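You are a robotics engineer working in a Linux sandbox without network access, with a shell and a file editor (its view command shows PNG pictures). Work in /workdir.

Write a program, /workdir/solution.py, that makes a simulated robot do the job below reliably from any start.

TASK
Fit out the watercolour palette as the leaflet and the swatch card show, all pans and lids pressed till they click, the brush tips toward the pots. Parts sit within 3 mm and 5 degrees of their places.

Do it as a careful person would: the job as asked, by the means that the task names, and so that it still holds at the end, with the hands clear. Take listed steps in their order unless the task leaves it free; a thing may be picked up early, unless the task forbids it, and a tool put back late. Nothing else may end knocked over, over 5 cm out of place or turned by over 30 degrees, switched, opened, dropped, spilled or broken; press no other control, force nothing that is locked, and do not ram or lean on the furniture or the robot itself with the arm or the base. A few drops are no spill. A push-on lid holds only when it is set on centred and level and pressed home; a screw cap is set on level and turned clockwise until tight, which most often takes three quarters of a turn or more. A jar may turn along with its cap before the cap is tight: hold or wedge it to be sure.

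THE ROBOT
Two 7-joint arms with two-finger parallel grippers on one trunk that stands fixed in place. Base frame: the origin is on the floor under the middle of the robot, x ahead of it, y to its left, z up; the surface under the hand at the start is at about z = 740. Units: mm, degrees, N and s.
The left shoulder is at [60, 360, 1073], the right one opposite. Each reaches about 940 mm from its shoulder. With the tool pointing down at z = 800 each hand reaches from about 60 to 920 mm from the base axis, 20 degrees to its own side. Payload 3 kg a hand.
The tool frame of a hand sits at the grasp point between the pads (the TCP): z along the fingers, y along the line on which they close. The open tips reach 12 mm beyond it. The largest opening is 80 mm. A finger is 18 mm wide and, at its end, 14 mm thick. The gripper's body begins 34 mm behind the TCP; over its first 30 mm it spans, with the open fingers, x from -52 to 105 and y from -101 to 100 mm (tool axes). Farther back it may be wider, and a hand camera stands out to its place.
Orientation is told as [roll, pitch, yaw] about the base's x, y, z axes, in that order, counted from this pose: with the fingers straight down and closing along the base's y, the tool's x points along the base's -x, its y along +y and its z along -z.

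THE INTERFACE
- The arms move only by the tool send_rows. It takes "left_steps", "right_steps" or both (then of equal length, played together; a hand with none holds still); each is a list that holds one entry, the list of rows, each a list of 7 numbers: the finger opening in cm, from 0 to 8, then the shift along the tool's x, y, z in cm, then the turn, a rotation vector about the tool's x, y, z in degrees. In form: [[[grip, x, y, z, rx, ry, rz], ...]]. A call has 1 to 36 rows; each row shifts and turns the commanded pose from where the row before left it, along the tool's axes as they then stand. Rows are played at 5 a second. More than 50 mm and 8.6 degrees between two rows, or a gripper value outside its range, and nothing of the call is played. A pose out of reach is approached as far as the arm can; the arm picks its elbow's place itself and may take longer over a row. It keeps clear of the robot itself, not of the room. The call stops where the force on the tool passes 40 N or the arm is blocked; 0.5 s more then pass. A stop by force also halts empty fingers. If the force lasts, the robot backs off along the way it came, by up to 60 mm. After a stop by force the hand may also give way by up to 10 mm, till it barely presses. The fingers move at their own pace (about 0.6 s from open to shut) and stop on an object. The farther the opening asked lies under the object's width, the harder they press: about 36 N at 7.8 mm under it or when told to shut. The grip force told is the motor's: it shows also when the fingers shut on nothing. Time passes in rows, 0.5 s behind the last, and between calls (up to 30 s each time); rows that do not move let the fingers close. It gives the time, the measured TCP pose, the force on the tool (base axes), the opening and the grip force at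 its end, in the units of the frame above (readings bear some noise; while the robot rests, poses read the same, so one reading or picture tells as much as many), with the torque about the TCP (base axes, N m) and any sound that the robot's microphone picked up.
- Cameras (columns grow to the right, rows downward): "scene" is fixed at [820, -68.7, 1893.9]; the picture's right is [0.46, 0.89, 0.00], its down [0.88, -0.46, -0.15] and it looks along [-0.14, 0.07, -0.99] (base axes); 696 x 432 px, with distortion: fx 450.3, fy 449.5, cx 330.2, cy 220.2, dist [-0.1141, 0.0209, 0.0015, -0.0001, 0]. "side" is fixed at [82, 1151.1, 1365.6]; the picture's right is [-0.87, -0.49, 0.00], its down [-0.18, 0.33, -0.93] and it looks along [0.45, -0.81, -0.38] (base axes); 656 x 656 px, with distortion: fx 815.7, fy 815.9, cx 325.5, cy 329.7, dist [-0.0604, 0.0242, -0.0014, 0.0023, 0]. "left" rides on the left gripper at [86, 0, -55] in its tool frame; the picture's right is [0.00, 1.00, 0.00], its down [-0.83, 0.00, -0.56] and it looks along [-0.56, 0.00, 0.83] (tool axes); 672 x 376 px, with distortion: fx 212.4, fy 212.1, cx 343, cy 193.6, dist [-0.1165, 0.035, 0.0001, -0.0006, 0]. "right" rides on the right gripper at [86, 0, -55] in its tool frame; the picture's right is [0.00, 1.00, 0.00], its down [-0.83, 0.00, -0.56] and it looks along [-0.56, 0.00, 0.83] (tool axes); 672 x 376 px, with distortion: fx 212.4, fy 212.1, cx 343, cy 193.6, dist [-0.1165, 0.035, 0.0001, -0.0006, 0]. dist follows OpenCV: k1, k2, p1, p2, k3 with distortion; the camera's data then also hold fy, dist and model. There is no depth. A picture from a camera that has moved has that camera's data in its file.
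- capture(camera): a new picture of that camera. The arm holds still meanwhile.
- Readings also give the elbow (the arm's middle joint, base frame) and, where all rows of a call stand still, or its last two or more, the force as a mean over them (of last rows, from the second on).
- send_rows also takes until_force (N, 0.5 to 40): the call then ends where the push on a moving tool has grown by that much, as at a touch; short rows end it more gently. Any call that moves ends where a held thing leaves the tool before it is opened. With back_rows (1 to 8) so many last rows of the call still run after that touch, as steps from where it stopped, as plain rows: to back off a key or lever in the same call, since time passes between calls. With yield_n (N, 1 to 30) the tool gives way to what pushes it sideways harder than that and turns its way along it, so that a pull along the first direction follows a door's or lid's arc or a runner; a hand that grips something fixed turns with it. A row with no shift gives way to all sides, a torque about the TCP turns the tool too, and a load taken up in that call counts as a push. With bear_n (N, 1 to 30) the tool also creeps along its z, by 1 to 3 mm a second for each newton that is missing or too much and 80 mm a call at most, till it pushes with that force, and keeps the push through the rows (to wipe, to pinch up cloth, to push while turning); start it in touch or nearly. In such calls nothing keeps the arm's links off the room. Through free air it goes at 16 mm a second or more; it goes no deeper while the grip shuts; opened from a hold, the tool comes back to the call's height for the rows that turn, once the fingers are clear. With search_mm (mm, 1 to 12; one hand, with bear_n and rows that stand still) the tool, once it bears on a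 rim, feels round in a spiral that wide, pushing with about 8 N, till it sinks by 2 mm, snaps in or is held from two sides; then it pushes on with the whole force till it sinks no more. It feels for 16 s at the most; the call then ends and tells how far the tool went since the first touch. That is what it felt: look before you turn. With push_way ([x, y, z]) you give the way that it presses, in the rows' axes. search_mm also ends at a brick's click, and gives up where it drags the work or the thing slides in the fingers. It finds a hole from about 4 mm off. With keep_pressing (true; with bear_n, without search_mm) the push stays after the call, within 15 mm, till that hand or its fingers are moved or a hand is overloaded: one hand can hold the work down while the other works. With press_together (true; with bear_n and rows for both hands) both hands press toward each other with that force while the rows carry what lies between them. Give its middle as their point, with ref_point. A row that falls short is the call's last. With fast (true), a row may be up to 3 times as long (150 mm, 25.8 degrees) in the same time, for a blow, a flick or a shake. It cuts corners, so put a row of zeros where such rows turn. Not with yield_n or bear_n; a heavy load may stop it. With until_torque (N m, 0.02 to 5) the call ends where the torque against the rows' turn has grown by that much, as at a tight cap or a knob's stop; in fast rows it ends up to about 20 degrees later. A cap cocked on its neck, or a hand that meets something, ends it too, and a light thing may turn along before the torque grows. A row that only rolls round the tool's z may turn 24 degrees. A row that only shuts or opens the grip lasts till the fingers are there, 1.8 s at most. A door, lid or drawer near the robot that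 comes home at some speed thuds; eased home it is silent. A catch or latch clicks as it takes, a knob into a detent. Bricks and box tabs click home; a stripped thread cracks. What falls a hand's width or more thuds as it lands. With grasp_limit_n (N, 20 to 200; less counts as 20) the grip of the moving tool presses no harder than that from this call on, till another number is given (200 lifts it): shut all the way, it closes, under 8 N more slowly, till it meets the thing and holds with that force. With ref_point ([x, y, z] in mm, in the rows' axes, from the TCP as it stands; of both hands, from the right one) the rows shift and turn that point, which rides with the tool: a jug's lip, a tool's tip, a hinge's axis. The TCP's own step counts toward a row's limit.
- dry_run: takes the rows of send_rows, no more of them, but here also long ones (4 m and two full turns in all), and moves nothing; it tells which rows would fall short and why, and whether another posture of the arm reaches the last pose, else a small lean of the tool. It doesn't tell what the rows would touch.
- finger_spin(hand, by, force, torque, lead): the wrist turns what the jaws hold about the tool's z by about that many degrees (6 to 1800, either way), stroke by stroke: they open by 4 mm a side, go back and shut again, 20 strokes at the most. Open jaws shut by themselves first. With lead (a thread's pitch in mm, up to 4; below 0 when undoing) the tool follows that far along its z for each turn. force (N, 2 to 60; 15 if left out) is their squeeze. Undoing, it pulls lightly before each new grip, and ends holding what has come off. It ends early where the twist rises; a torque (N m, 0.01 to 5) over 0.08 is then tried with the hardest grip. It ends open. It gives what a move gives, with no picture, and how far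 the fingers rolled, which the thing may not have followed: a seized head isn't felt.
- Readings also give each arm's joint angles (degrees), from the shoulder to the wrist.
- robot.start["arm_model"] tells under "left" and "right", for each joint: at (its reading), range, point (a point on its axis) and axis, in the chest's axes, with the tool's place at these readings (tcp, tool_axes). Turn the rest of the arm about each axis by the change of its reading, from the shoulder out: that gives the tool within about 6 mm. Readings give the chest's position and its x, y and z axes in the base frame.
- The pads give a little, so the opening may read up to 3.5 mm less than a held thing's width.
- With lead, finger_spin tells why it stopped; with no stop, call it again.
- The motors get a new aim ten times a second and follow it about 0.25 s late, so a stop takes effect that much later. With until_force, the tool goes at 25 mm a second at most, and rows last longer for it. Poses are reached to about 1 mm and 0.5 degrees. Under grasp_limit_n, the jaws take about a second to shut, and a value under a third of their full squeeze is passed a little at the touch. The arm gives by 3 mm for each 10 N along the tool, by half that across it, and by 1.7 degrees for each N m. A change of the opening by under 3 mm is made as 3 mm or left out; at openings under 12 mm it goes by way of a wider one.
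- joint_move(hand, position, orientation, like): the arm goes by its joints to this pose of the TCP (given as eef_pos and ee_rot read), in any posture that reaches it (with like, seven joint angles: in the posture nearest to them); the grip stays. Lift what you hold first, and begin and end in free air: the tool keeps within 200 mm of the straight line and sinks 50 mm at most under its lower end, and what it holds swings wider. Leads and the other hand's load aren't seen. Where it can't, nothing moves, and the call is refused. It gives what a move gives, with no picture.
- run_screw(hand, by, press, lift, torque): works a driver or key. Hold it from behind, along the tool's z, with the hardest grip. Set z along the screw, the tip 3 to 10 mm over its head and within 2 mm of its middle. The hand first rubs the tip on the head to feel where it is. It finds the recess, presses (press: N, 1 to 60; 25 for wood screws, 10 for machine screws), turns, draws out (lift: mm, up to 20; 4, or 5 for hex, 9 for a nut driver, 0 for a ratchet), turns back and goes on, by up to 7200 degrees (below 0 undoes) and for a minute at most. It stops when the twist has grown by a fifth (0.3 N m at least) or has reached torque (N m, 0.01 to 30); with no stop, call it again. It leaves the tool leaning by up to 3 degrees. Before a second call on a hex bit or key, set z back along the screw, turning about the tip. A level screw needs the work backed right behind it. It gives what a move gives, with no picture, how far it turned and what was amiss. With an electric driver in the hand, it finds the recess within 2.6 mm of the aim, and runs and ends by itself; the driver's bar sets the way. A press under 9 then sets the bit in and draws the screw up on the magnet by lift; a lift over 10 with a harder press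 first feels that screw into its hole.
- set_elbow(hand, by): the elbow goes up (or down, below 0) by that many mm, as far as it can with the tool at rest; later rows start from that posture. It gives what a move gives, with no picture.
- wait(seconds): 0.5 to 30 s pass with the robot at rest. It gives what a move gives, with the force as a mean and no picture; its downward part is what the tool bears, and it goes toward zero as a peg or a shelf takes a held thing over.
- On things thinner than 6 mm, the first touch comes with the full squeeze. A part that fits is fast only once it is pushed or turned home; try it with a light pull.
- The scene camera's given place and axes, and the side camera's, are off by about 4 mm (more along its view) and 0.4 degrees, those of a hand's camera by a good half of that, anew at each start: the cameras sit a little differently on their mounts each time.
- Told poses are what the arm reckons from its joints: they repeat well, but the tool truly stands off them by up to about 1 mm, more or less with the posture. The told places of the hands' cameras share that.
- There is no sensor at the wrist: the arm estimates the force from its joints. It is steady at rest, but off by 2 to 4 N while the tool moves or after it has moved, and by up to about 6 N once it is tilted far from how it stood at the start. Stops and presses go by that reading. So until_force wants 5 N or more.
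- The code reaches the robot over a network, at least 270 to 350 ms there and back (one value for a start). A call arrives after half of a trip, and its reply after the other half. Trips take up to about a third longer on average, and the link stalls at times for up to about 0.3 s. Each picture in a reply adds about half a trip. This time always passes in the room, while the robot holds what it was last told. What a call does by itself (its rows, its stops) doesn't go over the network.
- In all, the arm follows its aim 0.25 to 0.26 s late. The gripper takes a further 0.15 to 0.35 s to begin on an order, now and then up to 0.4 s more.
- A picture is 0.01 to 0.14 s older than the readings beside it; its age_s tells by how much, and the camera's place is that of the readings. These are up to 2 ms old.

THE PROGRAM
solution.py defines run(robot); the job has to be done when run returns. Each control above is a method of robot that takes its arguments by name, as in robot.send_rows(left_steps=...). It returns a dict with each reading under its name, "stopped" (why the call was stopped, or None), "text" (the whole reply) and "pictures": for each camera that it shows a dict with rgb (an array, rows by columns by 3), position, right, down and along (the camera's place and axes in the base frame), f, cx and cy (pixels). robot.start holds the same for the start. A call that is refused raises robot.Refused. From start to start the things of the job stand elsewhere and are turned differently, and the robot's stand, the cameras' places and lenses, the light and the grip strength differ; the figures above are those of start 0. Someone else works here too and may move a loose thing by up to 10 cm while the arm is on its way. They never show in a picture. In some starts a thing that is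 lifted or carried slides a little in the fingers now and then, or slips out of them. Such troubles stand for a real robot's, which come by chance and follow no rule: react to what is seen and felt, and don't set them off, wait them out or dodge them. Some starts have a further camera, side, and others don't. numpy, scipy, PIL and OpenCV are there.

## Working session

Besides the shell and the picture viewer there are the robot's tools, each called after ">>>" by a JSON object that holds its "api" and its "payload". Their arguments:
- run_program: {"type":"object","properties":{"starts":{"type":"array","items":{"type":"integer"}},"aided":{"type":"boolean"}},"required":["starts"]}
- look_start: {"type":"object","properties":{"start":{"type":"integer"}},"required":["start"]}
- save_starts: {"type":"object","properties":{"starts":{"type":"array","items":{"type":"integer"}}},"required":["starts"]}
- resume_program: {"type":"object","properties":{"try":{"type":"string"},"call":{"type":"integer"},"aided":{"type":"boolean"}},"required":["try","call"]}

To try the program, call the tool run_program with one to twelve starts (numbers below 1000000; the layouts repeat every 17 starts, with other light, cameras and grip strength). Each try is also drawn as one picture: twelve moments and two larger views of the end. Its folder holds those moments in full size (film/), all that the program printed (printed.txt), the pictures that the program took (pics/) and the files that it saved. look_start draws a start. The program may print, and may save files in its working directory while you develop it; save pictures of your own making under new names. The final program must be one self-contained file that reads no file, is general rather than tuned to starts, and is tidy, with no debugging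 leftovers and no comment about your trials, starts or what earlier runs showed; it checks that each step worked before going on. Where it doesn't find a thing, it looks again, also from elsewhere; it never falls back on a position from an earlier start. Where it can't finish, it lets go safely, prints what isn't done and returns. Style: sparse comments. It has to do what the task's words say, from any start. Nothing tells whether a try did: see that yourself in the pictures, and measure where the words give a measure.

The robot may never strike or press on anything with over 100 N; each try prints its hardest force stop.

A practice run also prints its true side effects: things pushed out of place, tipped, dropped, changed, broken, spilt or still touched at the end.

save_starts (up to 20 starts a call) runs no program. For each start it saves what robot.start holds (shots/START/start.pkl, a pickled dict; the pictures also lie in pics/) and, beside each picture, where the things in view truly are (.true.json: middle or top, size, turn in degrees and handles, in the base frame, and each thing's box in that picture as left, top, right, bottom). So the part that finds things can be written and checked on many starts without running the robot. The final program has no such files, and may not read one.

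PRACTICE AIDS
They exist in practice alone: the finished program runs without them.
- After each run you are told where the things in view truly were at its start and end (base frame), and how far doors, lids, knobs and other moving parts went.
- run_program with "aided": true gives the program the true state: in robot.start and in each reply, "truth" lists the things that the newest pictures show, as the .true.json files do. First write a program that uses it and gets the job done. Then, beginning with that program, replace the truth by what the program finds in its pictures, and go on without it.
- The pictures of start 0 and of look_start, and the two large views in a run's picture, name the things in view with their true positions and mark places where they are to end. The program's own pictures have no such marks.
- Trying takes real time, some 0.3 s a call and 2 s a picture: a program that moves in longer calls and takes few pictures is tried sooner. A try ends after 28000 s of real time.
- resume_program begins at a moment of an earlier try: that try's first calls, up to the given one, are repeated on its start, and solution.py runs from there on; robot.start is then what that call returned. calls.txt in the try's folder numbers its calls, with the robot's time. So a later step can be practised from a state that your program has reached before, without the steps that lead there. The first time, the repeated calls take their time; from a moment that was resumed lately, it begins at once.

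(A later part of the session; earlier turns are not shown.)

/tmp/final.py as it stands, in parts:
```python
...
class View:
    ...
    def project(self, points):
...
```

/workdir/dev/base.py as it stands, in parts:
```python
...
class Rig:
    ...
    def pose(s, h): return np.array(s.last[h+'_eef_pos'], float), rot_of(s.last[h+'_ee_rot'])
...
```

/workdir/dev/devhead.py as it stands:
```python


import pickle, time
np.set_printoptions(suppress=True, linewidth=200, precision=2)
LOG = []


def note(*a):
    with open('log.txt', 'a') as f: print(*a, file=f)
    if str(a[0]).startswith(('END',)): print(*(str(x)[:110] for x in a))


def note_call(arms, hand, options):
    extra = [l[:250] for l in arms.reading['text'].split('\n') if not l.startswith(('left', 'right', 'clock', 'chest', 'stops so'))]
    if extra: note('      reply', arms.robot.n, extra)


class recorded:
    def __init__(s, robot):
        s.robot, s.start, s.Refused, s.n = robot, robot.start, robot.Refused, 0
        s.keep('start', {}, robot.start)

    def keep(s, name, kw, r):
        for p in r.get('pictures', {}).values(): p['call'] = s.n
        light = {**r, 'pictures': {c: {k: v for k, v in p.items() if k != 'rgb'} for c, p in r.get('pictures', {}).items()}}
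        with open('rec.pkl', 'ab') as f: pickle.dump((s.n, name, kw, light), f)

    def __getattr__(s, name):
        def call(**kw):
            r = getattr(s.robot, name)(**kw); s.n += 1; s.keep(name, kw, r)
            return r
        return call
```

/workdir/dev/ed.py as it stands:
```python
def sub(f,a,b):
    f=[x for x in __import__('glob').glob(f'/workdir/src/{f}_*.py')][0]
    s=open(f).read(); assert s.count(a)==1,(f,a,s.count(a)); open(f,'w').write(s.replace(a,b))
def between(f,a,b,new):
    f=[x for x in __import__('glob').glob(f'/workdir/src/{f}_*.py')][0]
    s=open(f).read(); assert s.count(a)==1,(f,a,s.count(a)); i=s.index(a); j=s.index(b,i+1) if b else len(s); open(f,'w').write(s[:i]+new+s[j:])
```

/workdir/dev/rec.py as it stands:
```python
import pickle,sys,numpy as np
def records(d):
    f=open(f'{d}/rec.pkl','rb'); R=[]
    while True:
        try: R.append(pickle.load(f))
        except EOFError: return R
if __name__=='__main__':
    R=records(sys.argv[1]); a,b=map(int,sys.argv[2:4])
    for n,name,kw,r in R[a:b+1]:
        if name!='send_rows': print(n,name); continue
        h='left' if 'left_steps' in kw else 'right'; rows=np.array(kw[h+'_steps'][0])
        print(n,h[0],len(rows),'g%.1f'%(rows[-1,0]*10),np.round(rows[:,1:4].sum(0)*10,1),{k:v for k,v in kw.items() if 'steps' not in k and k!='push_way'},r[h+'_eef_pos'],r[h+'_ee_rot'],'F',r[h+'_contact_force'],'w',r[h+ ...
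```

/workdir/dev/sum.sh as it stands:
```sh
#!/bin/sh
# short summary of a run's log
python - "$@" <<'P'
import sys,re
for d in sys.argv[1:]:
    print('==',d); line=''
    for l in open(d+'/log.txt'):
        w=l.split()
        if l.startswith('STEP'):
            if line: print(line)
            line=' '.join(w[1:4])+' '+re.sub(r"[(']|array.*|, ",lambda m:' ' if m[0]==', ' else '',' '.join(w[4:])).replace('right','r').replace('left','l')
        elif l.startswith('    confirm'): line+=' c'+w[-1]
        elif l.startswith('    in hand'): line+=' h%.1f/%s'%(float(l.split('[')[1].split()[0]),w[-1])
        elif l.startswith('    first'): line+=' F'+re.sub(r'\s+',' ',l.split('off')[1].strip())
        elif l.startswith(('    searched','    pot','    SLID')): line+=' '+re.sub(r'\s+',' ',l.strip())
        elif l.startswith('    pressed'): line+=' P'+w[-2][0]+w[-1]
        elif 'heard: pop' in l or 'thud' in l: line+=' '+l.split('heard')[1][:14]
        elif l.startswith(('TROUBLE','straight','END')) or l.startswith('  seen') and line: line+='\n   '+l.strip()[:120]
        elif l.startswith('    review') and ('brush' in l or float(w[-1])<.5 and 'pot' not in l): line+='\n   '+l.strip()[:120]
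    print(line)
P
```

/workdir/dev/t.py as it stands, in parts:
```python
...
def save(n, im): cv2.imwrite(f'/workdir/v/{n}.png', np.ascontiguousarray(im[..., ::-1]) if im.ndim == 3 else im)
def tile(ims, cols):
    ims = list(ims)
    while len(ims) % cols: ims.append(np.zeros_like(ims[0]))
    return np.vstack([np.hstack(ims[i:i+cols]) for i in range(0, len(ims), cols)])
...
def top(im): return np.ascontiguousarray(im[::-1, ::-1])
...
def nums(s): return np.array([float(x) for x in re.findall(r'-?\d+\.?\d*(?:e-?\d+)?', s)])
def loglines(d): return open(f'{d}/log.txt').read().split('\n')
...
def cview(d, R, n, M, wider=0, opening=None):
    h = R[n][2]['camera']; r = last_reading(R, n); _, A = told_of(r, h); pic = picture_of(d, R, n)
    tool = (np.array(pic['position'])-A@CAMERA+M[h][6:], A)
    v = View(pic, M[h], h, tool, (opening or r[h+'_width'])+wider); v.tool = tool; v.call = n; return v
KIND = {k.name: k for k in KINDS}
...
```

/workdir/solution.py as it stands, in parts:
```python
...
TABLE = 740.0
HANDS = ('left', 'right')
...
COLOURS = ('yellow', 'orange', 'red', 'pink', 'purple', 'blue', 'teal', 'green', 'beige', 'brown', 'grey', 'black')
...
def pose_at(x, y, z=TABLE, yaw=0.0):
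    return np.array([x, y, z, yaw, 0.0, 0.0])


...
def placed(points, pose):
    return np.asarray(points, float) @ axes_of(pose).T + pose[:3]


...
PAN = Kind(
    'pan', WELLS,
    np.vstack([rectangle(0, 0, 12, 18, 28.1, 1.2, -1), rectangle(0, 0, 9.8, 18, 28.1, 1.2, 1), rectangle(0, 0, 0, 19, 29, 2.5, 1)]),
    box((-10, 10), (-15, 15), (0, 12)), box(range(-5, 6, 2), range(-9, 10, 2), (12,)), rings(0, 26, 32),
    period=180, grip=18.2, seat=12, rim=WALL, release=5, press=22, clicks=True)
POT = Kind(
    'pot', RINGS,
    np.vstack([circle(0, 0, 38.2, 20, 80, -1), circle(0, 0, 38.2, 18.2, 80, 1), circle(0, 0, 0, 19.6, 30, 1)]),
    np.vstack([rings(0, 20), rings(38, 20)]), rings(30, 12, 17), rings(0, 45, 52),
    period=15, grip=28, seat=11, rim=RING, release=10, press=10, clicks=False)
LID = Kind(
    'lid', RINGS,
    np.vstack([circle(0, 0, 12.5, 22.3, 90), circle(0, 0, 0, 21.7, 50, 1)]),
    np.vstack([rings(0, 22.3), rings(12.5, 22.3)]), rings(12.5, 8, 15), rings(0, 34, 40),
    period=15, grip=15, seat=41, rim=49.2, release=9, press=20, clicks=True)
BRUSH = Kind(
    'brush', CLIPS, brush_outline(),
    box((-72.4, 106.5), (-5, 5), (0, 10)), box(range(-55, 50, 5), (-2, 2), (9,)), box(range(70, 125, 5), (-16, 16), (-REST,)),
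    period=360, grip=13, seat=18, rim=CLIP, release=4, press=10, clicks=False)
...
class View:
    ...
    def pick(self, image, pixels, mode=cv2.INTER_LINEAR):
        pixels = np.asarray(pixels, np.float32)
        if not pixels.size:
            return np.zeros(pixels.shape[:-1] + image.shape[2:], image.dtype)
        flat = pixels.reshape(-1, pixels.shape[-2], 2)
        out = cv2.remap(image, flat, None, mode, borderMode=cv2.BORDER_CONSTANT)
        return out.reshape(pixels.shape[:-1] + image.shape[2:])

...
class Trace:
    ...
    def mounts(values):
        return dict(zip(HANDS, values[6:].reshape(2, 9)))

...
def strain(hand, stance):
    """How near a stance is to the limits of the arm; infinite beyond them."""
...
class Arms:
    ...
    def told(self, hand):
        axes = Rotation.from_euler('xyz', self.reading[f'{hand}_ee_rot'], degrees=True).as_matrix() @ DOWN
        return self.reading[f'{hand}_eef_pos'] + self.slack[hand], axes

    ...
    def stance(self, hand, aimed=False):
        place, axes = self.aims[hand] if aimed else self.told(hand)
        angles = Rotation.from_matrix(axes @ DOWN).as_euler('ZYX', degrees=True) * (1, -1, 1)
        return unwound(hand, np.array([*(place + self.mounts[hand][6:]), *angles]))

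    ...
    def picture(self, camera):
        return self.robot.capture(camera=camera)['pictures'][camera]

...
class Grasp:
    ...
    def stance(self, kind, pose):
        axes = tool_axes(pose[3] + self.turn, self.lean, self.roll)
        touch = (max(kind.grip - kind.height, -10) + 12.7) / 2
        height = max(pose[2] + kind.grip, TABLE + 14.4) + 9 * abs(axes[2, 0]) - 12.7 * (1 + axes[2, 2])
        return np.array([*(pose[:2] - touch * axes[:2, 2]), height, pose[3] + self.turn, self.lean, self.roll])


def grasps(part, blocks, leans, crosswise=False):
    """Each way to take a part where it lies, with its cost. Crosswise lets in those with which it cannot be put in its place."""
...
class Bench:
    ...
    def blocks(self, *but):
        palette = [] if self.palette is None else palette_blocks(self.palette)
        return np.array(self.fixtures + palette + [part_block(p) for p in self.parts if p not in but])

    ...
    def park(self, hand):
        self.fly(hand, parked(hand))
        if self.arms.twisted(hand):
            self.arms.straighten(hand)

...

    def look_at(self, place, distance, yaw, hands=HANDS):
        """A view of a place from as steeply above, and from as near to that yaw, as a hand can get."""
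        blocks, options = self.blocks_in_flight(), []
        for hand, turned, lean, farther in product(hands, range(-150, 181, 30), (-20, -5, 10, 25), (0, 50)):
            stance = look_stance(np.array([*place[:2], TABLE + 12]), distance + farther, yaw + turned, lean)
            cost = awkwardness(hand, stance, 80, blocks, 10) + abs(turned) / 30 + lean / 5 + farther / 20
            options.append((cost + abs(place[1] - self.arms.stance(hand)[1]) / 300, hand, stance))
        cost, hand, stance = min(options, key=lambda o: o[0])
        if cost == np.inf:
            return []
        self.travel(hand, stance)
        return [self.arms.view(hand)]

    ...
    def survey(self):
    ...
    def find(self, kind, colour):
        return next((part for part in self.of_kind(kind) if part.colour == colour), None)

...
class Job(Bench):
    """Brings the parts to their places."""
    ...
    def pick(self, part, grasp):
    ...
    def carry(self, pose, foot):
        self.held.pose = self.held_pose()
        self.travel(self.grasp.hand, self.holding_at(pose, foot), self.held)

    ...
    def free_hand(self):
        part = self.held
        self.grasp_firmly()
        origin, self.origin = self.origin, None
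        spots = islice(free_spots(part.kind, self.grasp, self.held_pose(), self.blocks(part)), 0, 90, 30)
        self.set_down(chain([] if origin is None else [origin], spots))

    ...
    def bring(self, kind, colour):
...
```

```bash
cd /workdir; dev/sum.sh runs/014_start19 | cut -c1-170 | head -90
```

```text
== runs/014_start19
 c0.58
yellow pan 143.1 l 180 0 0  c0.68 h0.2/0.66 h0.3/0.79 h0.1/0.64 F[ 0.49 -0.24 -0.03] 0.26 PT-1.04
orange pan 178.1 l 180 0 0  c0.88 h0.2/0.8 h0.6/0.5 h-0.6/0.64 F[ 0.57 0.24 -0.47] -0.47 PT-1.27
red pan 211.4 r 0 0 0  c0.81
red pan 243.6 l 180 0 0  c0.71 h0.2/0.64 h-0.2/0.61 h0.1/0.56 F[ 0.12 0.83 -0.19] -0.15 PT-1.45
pink pan 283.3 l 180 0 0  c0.62 h0.4/0.48 h0.3/0.66 h-0.5/0.62 F[-0.34 -0.33 0.36] 0.38 PT-0.72
purple pan 318.1 l 180 10 0  c0.75
purple pan 345.9 l 180 0 0  c0.76 h0.1/0.41 h0.0/0.44 h-0.3/0.61 F[-0.58 -0.14 0.39] 0.31 PT-0.59
blue pan 377.3 r 0 20 0  c0.73
blue pan 408.9 r 0 0 0  c0.75 h-0.2/0.32
   TROUBLE 208 stopped in row 7 (right hand): the held thing left the tool; the commanded pose is now the measured one
   TROUBLE 209 the blue pan is not in the hand
   seen pan [526.08 -11.41 740.   128.11] 0.47 [0.15 0.43 2.8 ] 1 c0.3
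blue pan 480.2 r 0 0 0  c0.38
   TROUBLE 235 the blue pan is not in the hand
   seen pan [598.7  185.39 740.   155.46] 0.63 [0.18 0.45 0.14] 1 c0.27
   seen pan [481.24 200.78 740.    65.11] 0.63 [0.16 0.48 0.35] 1 c0.28
   seen pan [592.27 176.01 740.    14.62] 0.58 [0.15 0.44 0.12] 1 c0.23
   seen pan [460.35  18.24 740.    88.86] 0.53 [0.18 0.36 0.05] 1 c0.02
   seen pan [584.85 196.39 740.    29.67] 0.53 [0.12 0.44 0.73] 1 c0.36
blue pan 587.4 l 180 0 0  c0.34
   TROUBLE 276 the blue pan is not in the hand
   seen pan [612.55 208.06 740.    63.37] 0.53 [0.15 0.42 1.01] 1 c0.31
blue pan 659.0 l 180 0 0  c0.35
   TROUBLE 302 the blue pan is not in the hand
   seen pan [462.97 430.97 740.    71.76] 0.55 [0.14 0.42 0.32] 1 c0.29
   seen pan [475.99 193.97 740.    63.19] 0.5 [0.19 0.36 1.11] 1 c0.3
blue pan 736.3 r 0 0 0  c0.4
   TROUBLE 332 the blue pan is not in the hand
   seen pan [345.39 318.35 740.   171.44] 0.63 [0.21 0.46 0.9 ] 1 c0.36 c0.72
blue pan 816.2 r 0 0 0  c0.49
   TROUBLE 364 the blue pan is not in the hand
   seen pan [314.24 521.83 740.   164.51] 0.61 [0.15 0.52 1.34] 1 c0.28
   seen pan [460.76 421.48 740.   116.22] 0.6 [0.21 0.44 1.26] 1 c0.29
   seen pan [347.03 311.79 740.     6.93] 0.56 [0.23 0.4  1.63] 1 c0.35
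blue pan 901.7 r 0 0 0  c0.45
   TROUBLE 397 the blue pan is not in the hand
   seen pan [475.06 432.8  740.   175.33] 0.65 [0.19 0.48 0.52] 1 c0.29
   seen pan [494.58 427.71 740.    20.46] 0.65 [0.16 0.5  0.18] 1 c0.29
   seen pan [446.18 439.4  740.    40.69] 0.63 [0.19 0.48 1.12] 1 c0.29
   seen pan [513.14 424.49 740.   156.  ] 0.61 [0.18 0.46 0.62] 1 c0.28
   seen pan [388.97 401.06 740.    34.38] 0.6 [0.17 0.46 0.71] 1 c0.2
   seen pan [314.48 524.51 740.   170.8 ] 0.59 [0.19 0.47 1.86] 1 c0.24
   seen pan [487.79 448.81 740.    62.55] 0.57 [0.19 0.4  0.68] 1 c0.31
blue pan 1028.0 l 180 0 0  c0.3
   TROUBLE 446 the blue pan is not in the hand
   seen pan [451.13 241.33 740.    16.71] 0.54 [0.13 0.45 1.08] 1 c0.31
teal pan 1099.9 l 180 0 0  c0.67 h-1.0/0.56 h0.7/0.44 h0.0/0.36 F[-0.15 -0.18 -0.19] -0.45 PT-1.35
green pan 1138.2 r 0 0 0  c0.65 h-0.1/0.6 h-0.2/0.51 h-0.0/0.62 F[ 0.37 -0.15 0. ] -0.03 PT-1.34
beige pan 1177.2 r 0 -10 0  c0.48
beige pan 1204.6 r 0 0 0  c0.6 h0.5/0.65 h-0.5/0.49 h0.1/0.67 F[ 0.45 -0.1 -0.02] 0.02 PT-1.28
brown pan 1236.3 l 180 0 0  c0.64 h-0.1/0.46 h0.3/0.58 h-0.1/0.55 F[ 1.08 -0.27 -0.71] -0.67 PT-1.78
grey pan 1273.3 l 180 0 0  c0.58 h-0.6/0.56 h0.4/0.42 h-0.4/0.51 F[-0.66 -0.74 0.54] 0.58 PT-0.12
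black pan 1305.6 r 0 0 0  c0.65 h0.0/0.8
   TROUBLE 590 stopped in row 3 (right hand): the held thing left the tool; the commanded pose is now the measured one
   TROUBLE 591 the black pan is not in the hand
   seen pan [ 842.17 -384.85  740.     45.18] 1.29 [0.59 0.71 0.24] 1
black pan 1348.1 r 0 0 0  c0.74 h-0.3/0.68 h0.1/0.64 h0.1/0.61 F[-0.19 0.36 0.13] 0.1 PT-1.3
blue pot 1383.5 r 315 0 0  c0.79 h-1.2/0.69 h0.2/0.82
   TROUBLE 633 the hand fell short
blue pot 1424.4 r 315 0 0  c0.06
   TROUBLE 644 the blue pot is not where it was
   seen pot [ 591.25 -229.22  740.      0.  ] 1.15 [0.78 0.51 3.56] 1
blue pot 1452.7 r 315 0 0  c0.72 h-1.2/0.68
   TROUBLE 663 stopped in row 3 (right hand): the held thing left the tool; the commanded pose is now the measured one
   TROUBLE 664 the blue pot is not in the hand
   seen pot [ 592.24 -229.41  740.      0.  ] 1.2 [0.86 0.47 3.31] 1
blue pot 1495.4 r 315 0 0  c0.73 h-0.8/0.71 h0.3/0.8
   TROUBLE 687 the hand fell short
blue pot 1534.7 r 315 0 0  c0.79 h0.2/0.77 h0.2/0.79
   TROUBLE 708 the hand fell short
blue pot 1569.6 r 315 0 0  c0.74 h-1.9/0.78 h-0.3/0.54
   TROUBLE 730 the hand fell short
blue pot 1605.9 r 315 0 0  c0.8 h0.1/0.72 h-0.2/0.6
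   TROUBLE 751 the hand fell short
blue pot 1641.1 r 315 0 0  c0.8 h-1.1/0.73 h0.4/0.81
   TROUBLE 772 the hand fell short
blue pot 1675.8 r 315 0 0  c0.73 h-0.0/0.82 h-0.2/0.75
   TROUBLE 794 the hand fell short
green pot 1712.6 r 300 0 0  c0.67 h-0.2/0.78 h0.0/0.73 h0.2/0.75 F[-0.21 0.93 0.52] 0.5 PF0.3
green lid 1755.5 r 300 0 0  c0.71 h-0.5/0.55 h-0.1/0.63 pot [-0.47 -0.14] 0.68 h0.0/0.6 pot [-0.41 -0.18] 0.71 F[-0.29 0.53 0.54] 0.56 PT-1.34
red brush 1791.7 l 0 0 0  c0.67 h-1.4/0.65 h-2.0/0.6 h0.2/0.7 F[ 0.44 -0.24 -0.16] -0.16 PF-0.26
   review red brush [869] [-1.85  0.37  0.  ] 0.04 0.8
black brush 1830.7 l 0 0 0  c0.64 h-1.7/0.62 h-0.7/0.67 h-0.3/0.68 F[ 0.48 -0.36 0.23] 0.5 PF0.5
   review black brush [890] [-1.06  0.47  0.  ] 0.15 0.63
   review red brush [894, 898] [-3.16  0.1   0.  ] 0.27 0.73
   review red brush [900, 902] [-3.16  0.32  0.  ] -0.02 0.59
   review black brush [894, 898] [-1.53  0.02  0.  ] 0.22 0.74
   review grey pan [894, 898] [0.07 0.95 0.  ] 0.64 0.47
```

```bash
cd /workdir; for d in runs/014_*; do echo $d $(stat -c %y $d/pics/000_left.png | cut -c12-19) $(stat -c %y $d/log.txt | cut -c12-19) $(stat -c %w $d/log.txt | cut -c12-19) $(ls $d/pics/*.png | wc -l); done; ls runs/014_start18; sed -n '/STEP brown/,/STEP grey/p' runs/014_start18/log.txt | tail -32 | cut -c1-200; uptime
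```

```text
runs/014_start18 00:00:00 10:50:22 10:10:17 143
runs/014_start19 00:00:00 11:52:42 10:10:18 356
runs/014_start20 00:00:00 10:51:44 10:10:18 142
calls.txt
film
film.png
log.txt
pics
printed.txt
rec.pkl
solution.py
    in hand 309 [-0.02  0.24 -0.  ] 0.56
    palette [309] [639.54  -0.15 739.89 269.89   0.    -0.05] 0.54
      move right [638.66  35.3  777.54  89.89   0.     0.  ] miss [-0.62 -0.2  -0.71] [0.1  0.   0.09]
      slack right 311 [-0.41  0.2   0.35] aim off [-0.21 -0.03  0.33]
    in hand 311 [-0.07  0.44 -0.  ] 0.6
    palette [309, 311] [639.57   0.16 740.   269.94  -0.02  -0.13] 0.54
      move right [638.68  35.61 773.99  89.94   0.     0.  ] miss [-0.53  0.69  0.54] [-0.5  -0.    0.14]
      bear 7 {} [638.75  35.09 771.73  90.8   -0.     0.6 ] [0.6, -1.3, 6.5] False
    first brown pan off [-0.52  0.05  1.86] 1.85
      reply 314 ['the right tool went since the first touch: [-1.1, -0.8, 0.3]', 'stopped in row 8 (right hand): it sank and bears again, or is held from two sides; the commanded pose is now the measu
      bear 10 {'search_mm': 3} [637.65  34.49 772.03  90.8    0.7    0.2 ] [0.6, -0.2, 1.5] False
    searched [-0.96  1.08  2.15] 2.14
      bear 4.0 {} [637.65  34.19 770.53  91.1    1.1    0.3 ] [0.0, -1.3, 4.0] False
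      move right [637.65  34.19 784.49  91.1    1.1    0.3 ] miss [-0.5   0.1  -1.36] [-0.   0.  -0.2]
    palette [309, 311] [639.56   0.15 740.01 269.94  -0.02  -0.14] 0.54
      move right [638.66  35.6  777.49  89.94   0.     0.  ] miss [-0.51  0.09 -0.36] [ 0.3  -0.2  -0.36]
      slack right 318 [-0.56  0.09 -0.05] aim off [-0.5  -0.05 -0.64]
    in hand 318 [-0.13  0.27 -0.  ] 0.49
    palette [309, 318] [639.41  -0.38 740.05 270.11   0.04   0.17] 0.56
      move right [638.48  35.05 773.9   90.11   0.     0.  ] miss [ 0.21 -0.17 -0.87] [-0.2   0.4   0.31]
      bear 7 {} [638.09  34.58 771.13  90.3   -0.3   -0.2 ] [-2.7, 0.3, 6.3] False
    first brown pan off [-0.53  0.35  1.25] 1.33
      reply 321 ['heard: snap']
      bear 22 {} [637.69  34.78 768.83  90.3   -0.4    0.1 ] [-1.7, -1.2, 22.5] True
    pressed brown pan True -0.96
      reply 322 ['heard: pop']
      bear 4.0 {} [637.29  34.58 768.73  90.6   -0.7    0.1 ] [2.0, 1.6, 4.8] False
      reply 323 ['heard: snap']
      move right [637.29  34.58 797.94  90.6   -0.7    0.1 ] miss [-1.1  -0.7  -1.91] [-0.1  0.1  0. ]
  colours [('black', 0.1, 3.0), ('grey', 0.2, 3.0)]
  colours [('black', 0.1, 3.0), ('grey', 0.2, 3.0)]
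STEP grey pan 647.5 ('left', 180, 0, 0, array([637.89,   7.62, 752.  ,  90.11]))
 11:58:01 up  5:07,  0 users,  load average: 0.00, 0.00, 0.00
```

View /workdir/runs/014_start19/film.png

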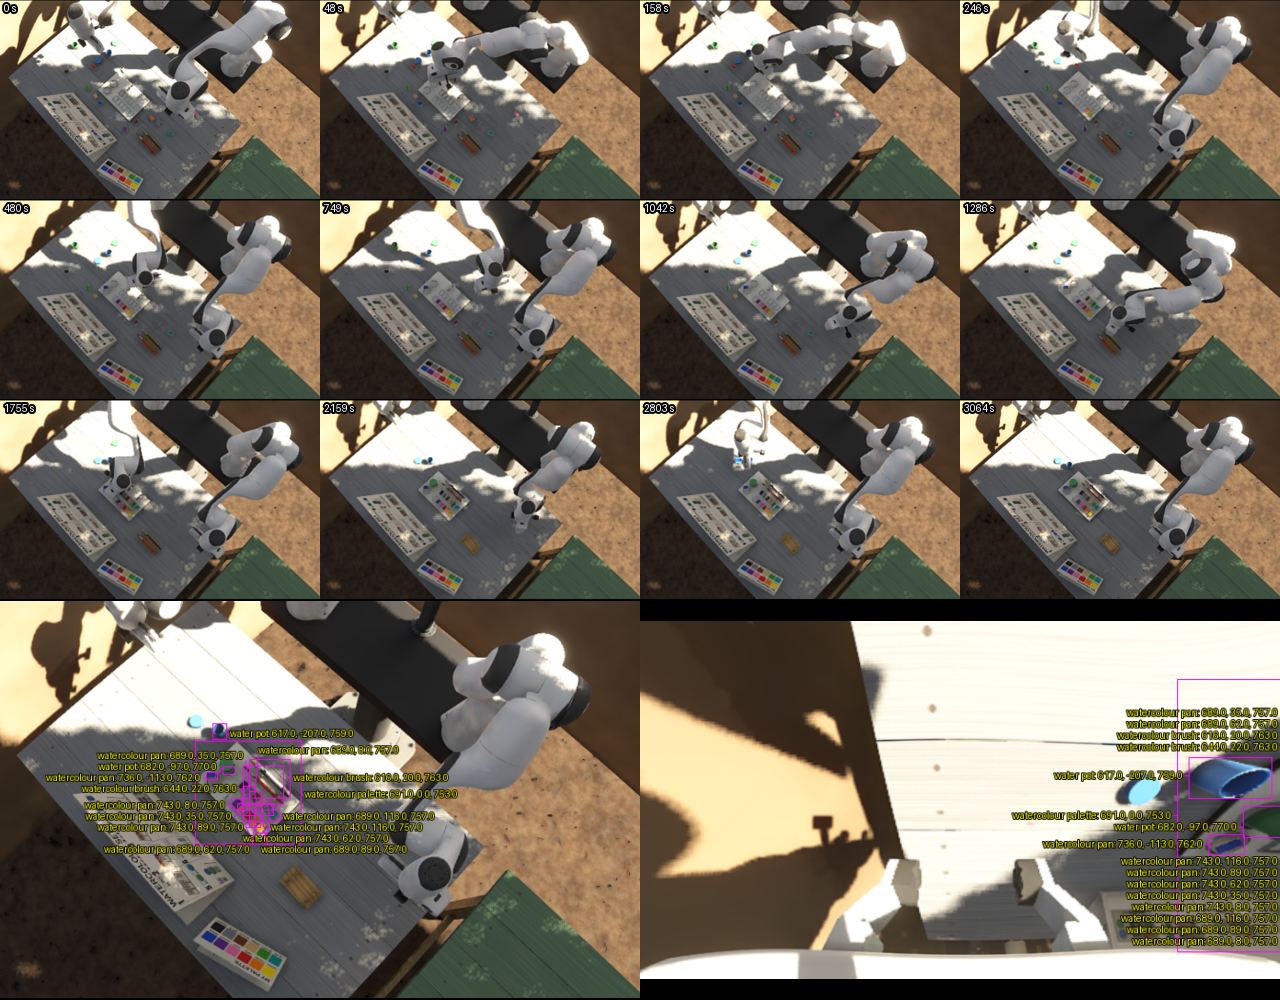

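```bash
cd /workdir; for a in "014_start19 206 209" "014_start19 589 591" "014_start19 662 664" "013_start5 102 105" "014_start20 292 296"; do set -- $a; echo $a; python dev/rec.py runs/$1 $2 $3 | cut -c1-210; done; grep -A3 -E "STEP (blue pan 408|black pan 1305|blue pot 1452)" runs/014_start19/log.txt | grep STEP; grep -E "confirm (blue pan|black pan|blue pot)" runs/014_start19/log.txt | sed -n '2p' ; grep -E "confirm (black pan|blue pot)" runs/014_start19/log.txt | head -8 | cut -c1-100; cat shots/0/pics/000_scene.true.json | head -c 900
```

```text
014_start19 206 209
206 capture
207 r 3 g0.0 [  0.1   0.1 -46.6] {} [729.4, -209.8, 804.2] [0.1, 0.1, 15.6] F [0.0, 1.4, -0.4] w 29.0 23.1 t 423.0 []
208 r 11 g0.0 [-141.7  107.3   -0.2] {} [738.0, -79.8, 804.3] [0.1, 0.3, 66.9] F [-1.0, -0.3, -1.0] w 0.0 18.0 t 425.2 ['stopped in row 7 (right hand): the held thing left the tool; the commanded pose is now th
209 r 3 g0.0 [0. 0. 0.] {} [738.0, -79.8, 804.3] [0.1, 0.3, 66.9] F [-0.2, 0.0, -2.0] w 0.0 18.4 t 426.6 []
014_start19 589 591
589 capture
590 r 3 g0.0 [  0.   -0.2 -47.4] {} [842.2, -384.0, 805.8] [-0.2, -0.1, 44.5] F [-2.9, 0.3, -1.2] w 0.0 18.3 t 1324.2 ['stopped in row 3 (right hand): the held thing left the tool; the commanded pose is now the
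591 r 3 g0.0 [0. 0. 0.] {} [842.3, -384.1, 805.6] [-0.2, 0.0, 44.5] F [-2.9, 0.2, -1.6] w 0.0 18.3 t 1325.6 []
014_start19 662 664
662 capture
663 r 3 g0.0 [  0.    0.  -46.4] {} [592.7, -227.8, 813.6] [0.2, -0.1, -45.1] F [-0.3, -0.2, 0.0] w 29.8 0.0 t 1467.5 ['stopped in row 3 (right hand): the held thing left the tool; the commanded pose is now the
664 r 3 g0.0 [0. 0. 0.] {} [592.5, -227.9, 813.6] [0.2, -0.1, -45.0] F [-0.3, -1.2, -1.8] w 0.0 18.1 t 1469.1 []
013_start5 102 105
102 capture
103 r 3 g0.0 [  0.    0.  -46.3] {} [565.9, -341.4, 804.6] [0.0, 0.1, 26.6] F [0.1, 0.2, -1.0] w 28.8 32.9 t 218.2 []
104 r 11 g0.0 [-108.6  297.8   -0. ] {} [626.8, -45.8, 805.3] [0.1, 0.0, -11.5] F [0.5, 0.0, -0.3] w 0.0 25.4 t 221.1 ['stopped in row 10 (right hand): the held thing left the tool; the commanded pose is now th
105 r 3 g0.0 [0. 0. 0.] {} [626.7, -46.0, 805.4] [0.2, 0.0, -11.4] F [0.5, 0.0, -0.7] w 0.0 25.6 t 222.5 []
014_start20 292 296
292 l 8 g0.0 [0. 0. 0.] {'bear_n': 22, 'yield_n': 2} [642.4, -66.7, 768.6] [0.1, 0.3, -90.1] F [0.2, 1.7, 21.2] w 28.7 42.8 t 604.9 ['head pan, tilt: [2.8, 50.1]', 'heard: snap']
293 l 8 g0.0 [0. 0. 0.] {'bear_n': 4.0, 'yield_n': 2} [642.4, -66.8, 768.6] [0.1, 0.5, -90.3] F [-1.0, 0.4, 4.2] w 28.7 42.9 t 607.3 ['head pan, tilt: [2.8, 50.1]']
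294 l 3 g35.0 [0. 0. 0.] {} [642.3, -66.4, 765.8] [0.0, 0.5, -90.3] F [-0.2, 0.5, 0.6] w 37.5 17.8 t 609.1 ['head pan, tilt: [2.8, 50.1]']
295 l 4 g35.0 [  0.3   0.  -32.8] {} [641.9, -66.4, 784.5] [0.1, 0.5, -89.9] F [-0.7, 2.3, 0.4] w 33.4 0.2 t 610.3 ['head pan, tilt: [2.8, 50.1]', 'stopped in row 2 (left hand): the held thing left the tool; th
296 l 7 g35.0 [   1.2    0.2 -135.8] {} [641.9, -66.6, 920.3] [0.1, 0.5, -89.9] F [-0.5, 0.6, -0.2] w 33.4 0.1 t 612.7 ['head pan, tilt: [2.8, 50.1]']
STEP blue pan 408.9 ('right', 0, 0, 0, array([742.4 , -19.29, 752.  , 449.93]))
STEP black pan 1305.6 ('right', 0, 0, 0, array([688.8 , -18.99, 752.  , 449.9 ]))
STEP blue pot 1452.7 ('right', 315, 0, 0, array([742.57, -96.2 , 751.  ,  -0.11]))
    confirm blue pan [201] [ 729.68 -209.34  740.     15.75    0.      0.  ] moved [-1.14  0.48  0.    0.75] 0.75
    confirm black pan [354, 356] [ 841.01 -384.41  740.     44.65    0.      0.  ] moved [-0.68 -0.8
    confirm black pan [584] [ 841.69 -383.84  740.     44.41    0.      0.  ] moved [ 0.68  0.56  0.
    confirm black pan [604] [ 841.56 -384.21  740.     42.63    0.      0.  ] moved [-0.61  0.64  0.
    confirm blue pot [623] [ 560.54 -274.07  740.      0.      0.      0.  ] moved [-0.58  0.39  0. 
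    confirm blue pot [644] [ 565.32 -269.06  740.   -360.      0.      0.  ] moved [4.74 4.75 0.   0
    confirm blue pot [657] [ 592.68 -227.92  740.      0.      0.      0.  ] moved [1.43 1.31 0.   0
    confirm blue pot [677] [ 592.68 -229.95  740.      0.      0.      0.  ] moved [ 0.44 -0.54  0. 
    confirm blue pot [698] [ 592.14 -229.51  740.   -359.9     0.      0.  ] moved [-0.69 -0.16  0. 
{"time_s": 0.0, "things": [{"name": "watercolour palette", "centre": [590.0, 0.0, 753.0], "size": [290.0, 184.0, 26.0], "yaw": -90.0, "tilt": 0, "foot_top_z": [740.0, 765.0], "box": [246, 149, 376, 259]}, {"name": "water pot", "centre": [863.0, -423.0, 759.0], "size": [40.0, 40.0, 38.0], "yaw": -87.0, "tilt": 0, "foot_top_z": [740.0, 778.0], "box": [199, 366, 220, 386]}, {"name": "water pot", "centre": [684.0, -297.0, 759.0], "size": [40.0, 40.0, 38.0], "yaw": -107.0, "tilt": 0, "foot_top_z": [740.0, 778.0], "box": [214, 279, 233, 296]}, {"name": "watercolour brush", "centre": [757.0, 202.0, 758.0], "size": [178.0, 10.0, 10.0], "yaw": -87.0, "tilt": 5, "foot_top_z": [753.0, 764.0], "box": [380, 204, 439, 240]}, {"name": "watercolour brush", "centre": [717.0, 200.0, 758.0], "size": [178.0, 10.0, 10.0], "yaw": -87.0, "tilt": 5, "foot_top_z": [753.0, 764.0], "box": [373, 191, 431, 226]}, {"
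```

```bash
cd /workdir; python dev/rec.py runs/014_start19 628 644 | cut -c1-200; grep -c . runs/014_start19/log.txt; grep -E "pot (middle|\[)" runs/014_start19/printed.txt | head -3
```

```text
628 capture
629 r 3 g0.0 [  0.1  -0.1 -46.9] {} [560.3, -274.1, 815.4] [-0.1, 0.1, -44.9] F [0.5, -0.4, -1.6] w 39.8 23.5 t 1400.1 []
630 r 9 g0.0 [-2.400e+00  2.535e+02 -1.000e-01] {} [741.3, -97.4, 815.1] [0.0, -0.2, -45.4] F [-1.6, 0.1, 0.3] w 39.8 23.2 t 1402.7 []
631 capture
632 r 3 g0.0 [-0.4  1.  24.5] {} [743.5, -97.0, 796.2] [-0.2, 0.1, -45.0] F [-4.4, 0.6, 11.3] w 39.8 23.2 t 1404.8 []
633 r 2 g0.0 [ 0.8 -0.8  5.6] {} [743.7, -95.7, 795.3] [0.0, 0.0, -45.0] F [-2.2, 0.2, 17.8] w 39.8 22.7 t 1406.1 []
634 r 3 g0.0 [0. 0. 0.] {} [743.8, -95.6, 795.2] [0.0, 0.0, -45.0] F [-1.5, 0.2, 16.7] w 39.8 23.1 t 1407.6 []
635 r 2 g0.0 [  0.    0.  -19.3] {} [741.6, -97.2, 804.5] [0.2, 0.3, -45.0] F [-2.4, 1.1, -2.7] w 39.8 22.8 t 1408.9 []
636 r 2 g0.0 [ -0.4   2.6 -10.1] {} [743.5, -95.8, 814.7] [0.1, -0.3, -45.0] F [-0.8, 0.1, -1.9] w 39.8 22.8 t 1410.2 []
637 r 9 g0.0 [ 3.700e+00 -2.566e+02 -1.000e-01] {} [559.0, -274.3, 814.2] [0.1, -0.3, -45.0] F [-1.6, 0.4, 0.3] w 39.8 23.2 t 1412.8 []
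638 r 5 g0.0 [-0.2  0.1 38.9] {'until_force': 12} [559.0, -274.6, 775.6] [0.1, -0.3, -45.0] F [-1.1, -0.1, 0.9] w 39.8 22.4 t 1415.5 []
639 r 8 g0.0 [0. 0. 0.] {'bear_n': 6, 'yield_n': 2} [560.0, -274.4, 767.7] [0.0, -0.2, -44.9] F [-1.5, 0.9, 6.6] w 39.8 22.6 t 1417.9 []
640 r 8 g0.0 [0. 0. 0.] {'bear_n': 4.0, 'yield_n': 2} [559.6, -274.3, 767.7] [0.0, -0.3, -45.0] F [0.0, 0.1, 4.1] w 39.8 22.5 t 1420.4 []
641 r 3 g50.0 [0. 0. 0.] {} [559.7, -274.3, 767.8] [0.0, -0.2, -45.0] F [-0.4, 0.4, -0.1] w 49.8 0.0 t 1422.5 []
642 r 5 g50.0 [ -0.2  -0.  -45.2] {} [559.1, -274.7, 811.1] [0.0, -0.2, -45.0] F [-2.9, 0.7, 0.1] w 49.8 0.0 t 1424.4 []
643 r 3 g50.0 [ -0.2  -0.  -40.5] {} [559.8, -274.6, 851.8] [-0.3, 0.1, -45.0] F [-1.7, 0.5, -0.9] w 49.8 0.1 t 1425.9 []
644 capture
1902
```

```bash
cd /workdir; cat > /tmp/e.py <<'E'
exec(open('/workdir/dev/ed.py').read())
sub(7,"def look_at(self, place, distance, yaw, hands=HANDS):","def look_at(self, place, distance, yaw, hands=HANDS, slant=-20):")
sub(7,'''"""A view of a place from as steeply above, and from as near to that yaw, as a hand can get."""''','''"""A view of a place, from as near to that yaw and lean as a hand can get. At the least lean it is from straight above."""''')
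sub(7,"abs(turned) / 30 + lean / 5 + farther / 20","abs(turned) / 30 + abs(lean - slant) / 5 + farther / 20")
E
python /tmp/e.py
cat > dev/e6.py <<'E'

def run(robot):
    robot = recorded(robot)
    job = Job(robot); arms = job.arms
    job.survey()
    for c in COLOURS[:3]: job.bring(PAN, c)
    rng = np.random.default_rng(int(job.palette[0]))
    plan = [(PAN, 'pink', (97, 75), 0), (PAN, 'purple', (-70, 52), 0), (PAN, 'blue', (6, -54), 0), (PAN, 'teal', (60, -91), 0), (PAN, 'green', (-10, 12), 0),
            (PAN, 'beige', (-82, -68), 0), (PAN, 'brown', (143, -40), 0), (PAN, 'grey', (-110, 10), 0), (PAN, 'black', (40, 40), 0),
            (POT, 'blue', (80, -15), 0), (LID, 'green', (-40, 88), 0), (POT, 'green', (-146, -30), 0), (LID, 'blue', (110, 40), 0), (BRUSH, 'red', (-30, -30), 0)]
    for kind, colour, uv, _ in plan:
        try:
            part = job.find(kind, colour)
            target = placed((*uv, 0), job.palette)
            takes = [g for _, g in grasps(part, job.blocks(part), (0, 10, 20), True) if strain(g.hand, g.stance(kind, pose_at(*target[:2], 800, part.pose[3]))) < 9]
            if not takes: continue
            g = replace(takes[0], goal=pose_at(*target[:2], TABLE, part.pose[3])); hand = g.hand
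            way = part.pose[:2] - target[:2]; way /= np.linalg.norm(way)
            job.pick(part, g)
            foot = TABLE + (74 if kind is LID else 48)
            job.carry(pose_at(*(target[:2] + way * 85), TABLE, part.pose[3]), foot)
            step = arms.told(hand)[1].T @ np.array([*(-way * 3.5), 0])
            rows = [[0, *step, 0, 0, 0]] * 2 + [[(g.width + 25) / 10, *step, 0, 0, 0]] * 2 + [[(g.width + 25) / 10, 0, 0, 0, 0, 0, 0]] * 3
            arms.reading = robot.send_rows(**{hand + '_steps': [[[float(x) for x in r] for r in rows]]})
            arms.openings[hand] = g.width + 25; arms.aims[hand] = arms.told(hand); job.held = None; job.parts.remove(part)
            views = [v for yaw in (-135, -45, 45, 135) for v in job.look_at(target, 170, yaw, slant=10)] + job.look_at(target, 200, 0)
            note('DROP', kind.name, colour, target[:2], [v.call for v in views], job.palette, *arms.mounts.values())
        except Trouble as t:
            note('TROUBLE', t)
            if job.held: job.free_hand()
    for h in HANDS: job.park(h)
    arms.picture('scene')
E
cat src/[0-9]*.py dev/devhead.py dev/e6.py > solution.py; python -m py_compile solution.py
```

```text
(no output)
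```

>>> {"api": "run_program", "payload": {"starts": [19,0], "aided": true}}

```text
start 19: the program ran to its end; ended at 1005 s after 454 calls; force stops 0; side effects: none; picture: runs/015_start19/film.png
truly, at the start (base frame, mm): watercolour palette middle [690.0, 0.0, 753.0], turned -90.0 degrees; water pot middle [560.0, -274.0, 759.0], turned 174.0 degrees; water pot middle [680.0, -481.0, 759.0], turned -157.0 degrees; watercolour brush middle [804.0, 312.0, 758.0], turned -92.0 degrees; watercolour brush middle [764.0, 313.0, 758.0], turned -92.0 degrees; watercolour pan middle [572.0, -123.0, 746.0], turned -8.0 degrees; watercolour pan middle [669.0, 225.0, 746.0], turned 167.0 degrees; watercolour pan middle [695.0, -278.0, 746.0], turned 7.0 degrees; watercolour pan middle [459.0, 402.0, 746.0], turned 173.0 degrees; watercolour pan middle [831.0, 160.0, 746.0], turned 152.0 degrees; watercolour pan middle [829.0, -68.0, 746.0], turned -165.0 degrees; watercolour pan middle [655.0, 372.0, 746.0], turned 34.0 degrees; watercolour pan middle [817.0, -200.0, 746.0], turned 150.0 degrees; watercolour pan middle [818.0, -123.0, 746.0], turned 171.0 degrees; watercolour pan middle [754.0, 175.0, 746.0], turned 97.0 degrees; watercolour pan middle [664.0, 276.0, 746.0], turned -80.0 degrees
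truly, at the end (base frame, mm): watercolour palette middle [690.0, 0.0, 753.0], turned -90.0 degrees; water pot middle [664.0, -87.0, 775.0], turned 146.0 degrees; water pot middle [687.0, 201.0, 760.0], turned 154.0 degrees; watercolour brush middle [643.0, -10.0, 763.0], turned -92.0 degrees; watercolour brush middle [765.0, 313.0, 758.0], turned -92.0 degrees; watercolour pan middle [742.0, 116.0, 757.0], turned -90.0 degrees; watercolour pan middle [742.0, 89.0, 757.0], turned 90.0 degrees; watercolour pan middle [742.0, 62.0, 757.0], turned 90.0 degrees; watercolour pan middle [809.0, -87.0, 746.0], turned 104.0 degrees; watercolour pan middle [738.0, 66.0, 769.0], turned 153.0 degrees; watercolour pan middle [627.0, -16.0, 766.0], turned 178.0 degrees; watercolour pan middle [553.0, -108.0, 746.0], turned 154.0 degrees; watercolour pan middle [696.0, 20.0, 761.0], turned 151.0 degrees; watercolour pan middle [818.0, -124.0, 746.0], turned 171.0 degrees; watercolour pan middle [669.0, -250.0, 746.0], turned 64.0 degrees; watercolour pan middle [702.0, 97.0, 761.0], turned -83.0 degrees

start 0: the program ran to its end; ended at 990 s after 446 calls; force stops 0; side effects: none; picture: runs/015_start0/film.png
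truly, at the start (base frame, mm): watercolour palette middle [590.0, 0.0, 753.0], turned -90.0 degrees; water pot middle [863.0, -423.0, 759.0], turned -87.0 degrees; water pot middle [684.0, -297.0, 759.0], turned -107.0 degrees; watercolour brush middle [757.0, 202.0, 758.0], turned -87.0 degrees; watercolour brush middle [717.0, 200.0, 758.0], turned -87.0 degrees; watercolour pan middle [425.0, -430.0, 746.0], turned 0.0 degrees; watercolour pan middle [450.0, 211.0, 746.0], turned 143.0 degrees; watercolour pan middle [577.0, -331.0, 746.0], turned 92.0 degrees; watercolour pan middle [550.0, 244.0, 746.0], turned -2.0 degrees; watercolour pan middle [693.0, 336.0, 746.0], turned 76.0 degrees; watercolour pan middle [515.0, -189.0, 746.0], turned 40.0 degrees; watercolour pan middle [719.0, 60.0, 746.0], turned 159.0 degrees; watercolour pan middle [738.0, -172.0, 746.0], turned -7.0 degrees; watercolour pan middle [484.0, -270.0, 746.0], turned -156.0 degrees; watercolour pan middle [411.0, -14.0, 746.0], turned 172.0 degrees; watercolour pan middle [463.0, 105.0, 746.0], turned 172.0 degrees
truly, at the end (base frame, mm): watercolour palette middle [590.0, 0.0, 753.0], turned -90.0 degrees; water pot middle [524.0, -85.0, 771.0], turned -58.0 degrees; water pot middle [625.0, 261.0, 760.0], turned 68.0 degrees; watercolour brush middle [544.0, -11.0, 766.0], turned -79.0 degrees; watercolour brush middle [717.0, 200.0, 758.0], turned -87.0 degrees; watercolour pan middle [642.0, 116.0, 757.0], turned 90.0 degrees; watercolour pan middle [642.0, 89.0, 757.0], turned 90.0 degrees; watercolour pan middle [642.0, 62.0, 757.0], turned 90.0 degrees; watercolour pan middle [709.0, -170.0, 746.0], turned -18.0 degrees; watercolour pan middle [630.0, 35.0, 761.0],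 turned 73.0 degrees; watercolour pan middle [541.0, 30.0, 757.0], turned 41.0 degrees; watercolour pan middle [480.0, -70.0, 746.0], turned 159.0 degrees; watercolour pan middle [597.0, 17.0, 761.0], turned -6.0 degrees; watercolour pan middle [523.0, 104.0, 757.0], turned -155.0 degrees; watercolour pan middle [535.0, -169.0, 746.0], turned -37.0 degrees; watercolour pan middle [600.0, 110.0, 761.0], turned 174.0 degrees
red pan: stopped in row 3 (right hand): the held thing left the tool; the commanded pose is now the measured one
red pan: the red pan is not in the hand
```

```bash
cd /workdir; cat > dev/drops.py <<'E'
exec(open('/workdir/dev/t.py').read())
def drops(d):
    R=records(d); out=[]
    for l in loglines(d):
        if not l.startswith('DROP'): continue
        w=l.split(); parts=l.split(']'); target=nums(parts[0]); calls=nums(parts[1]).astype(int); pal=nums(parts[2]); M=dict(left=nums(parts[3]),right=nums(parts[4]))
        things=[t for n in calls for t in R[n][3].get('truth',[])]
        out.append(dict(kind=KIND[w[1]],colour=w[2],target=target,calls=calls,palette=pal,M=M,R=R,d=d,things=things))
    return out
def dviews(e): return [cview(e['d'],e['R'],n,e['M']) for n in e['calls']]
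E
cat > /tmp/a.py <<'E'
exec(open('/workdir/dev/drops.py').read())
ims=[]
for d in ('runs/015_start19','runs/015_start0'):
    seen=set()
    for e in drops(d):
        nm={'pan':'pan','pot':'pot','brush':'brush','lid':'lid'}[e['kind'].name]
        ts={(tuple(t['centre']),t['yaw'],t['tilt']) for t in e['things'] if nm in t['name'] and np.linalg.norm(np.array(t['centre'][:2])-e['target'])<130}
        print(d[-2:],e['colour'],nm,e['target'],[t for t in ts if t not in seen][:3]); seen|=ts
        v=dviews(e)[0]; c=v.project(np.array([*e['target'],755.]))
        ims.append(cv2.resize(top(cv2.getRectSubPix(v.rgb,(200,150),tuple(map(float,c)))),None,fx=1.25,fy=1.25))
save('o',tile(ims,6))
E
python /tmp/a.py; grep TROUBLE runs/015_*/log.txt
```

```text
19 pink pan [765.24 -96.65] [((818.0, -124.0, 746.0), 171.0, 0), ((809.0, -87.0, 746.0), 104.0, 0), ((830.0, -67.0, 746.0), -161.0, 0)]
19 purple pan [742.17  70.34] [((742.0, 116.0, 757.0), -90.0, 0), ((754.0, 175.0, 746.0), 97.0, 0), ((742.0, 62.0, 757.0), 90.0, 0)]
19 blue pan [636.2   -5.71] [((633.0, -6.0, 771.0), -161.0, 0)]
19 teal pan [599.22 -59.72] [((553.0, -108.0, 746.0), 154.0, 180)]
19 green pan [702.2   10.32] [((696.0, 20.0, 761.0), 151.0, 0)]
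19 brown pan [ 650.26 -142.7 ] [((669.0, -250.0, 746.0), 64.0, 0)]
19 grey pan [700.16 110.32] [((702.0, 97.0, 761.0), -83.0, 0)]
19 black pan [730.22 -39.67] []
19 blue pot [675.23 -79.69] [((680.0, -63.0, 774.0), 175.0, 13)]
19 green lid [778.18  40.35] []
19 green pot [660.14 146.3 ] [((687.0, 201.0, 760.0), 154.0, 90)]
19 red brush [660.19  30.3 ] [((643.0, -10.0, 763.0), -92.0, 75)]
t0 pink pan [664.65 -96.22] [((739.0, -173.0, 746.0), -7.0, 0), ((709.0, -170.0, 746.0), -18.0, 180)]
t0 purple pan [641.8  70.8] [((642.0, 62.0, 757.0), 90.0, 0), ((719.0, 60.0, 746.0), 159.0, 0), ((642.0, 89.0, 757.0), 90.0, 0)]
t0 blue pan [535.73  -5.1 ] [((411.0, -14.0, 746.0), 172.0, 0), ((541.0, 30.0, 757.0), 41.0, 0)]
t0 teal pan [498.68 -59.07] [((480.0, -70.0, 746.0), 159.0, 0)]
t0 green pan [601.74  10.84] [((597.0, 17.0, 761.0), -6.0, 0)]
t0 beige pan [521.81  82.91] [((523.0, 104.0, 757.0), -155.0, 0), ((463.0, 105.0, 746.0), 172.0, 0)]
t0 brown pan [ 549.6  -142.11] [((535.0, -169.0, 746.0), -37.0, 180)]
t0 grey pan [599.83 110.84] [((600.0, 110.0, 761.0), 174.0, 0)]
t0 black pan [629.7  -39.18] []
t0 blue pot [574.66 -79.13] [((557.0, -61.0, 773.0), -87.0, 9)]
t0 green lid [677.77  40.77] []
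t0 green pot [559.86 146.88] []
t0 blue lid [ 629.63 -109.18] []
t0 red brush [559.76  30.88] [((544.0, -11.0, 766.0), -79.0, 48)]
runs/015_start0/log.txt:TROUBLE 102 stopped in row 3 (right hand): the held thing left the tool; the commanded pose is now the measured one
runs/015_start0/log.txt:TROUBLE 103 the red pan is not in the hand
runs/015_start19/log.txt:TROUBLE the hand fell short
runs/015_start19/log.txt:TROUBLE stopped in row 6 (right hand): the force on the tool changed by as much as was asked; the commanded pose now lies on the row's line, as far along as the tool got
```

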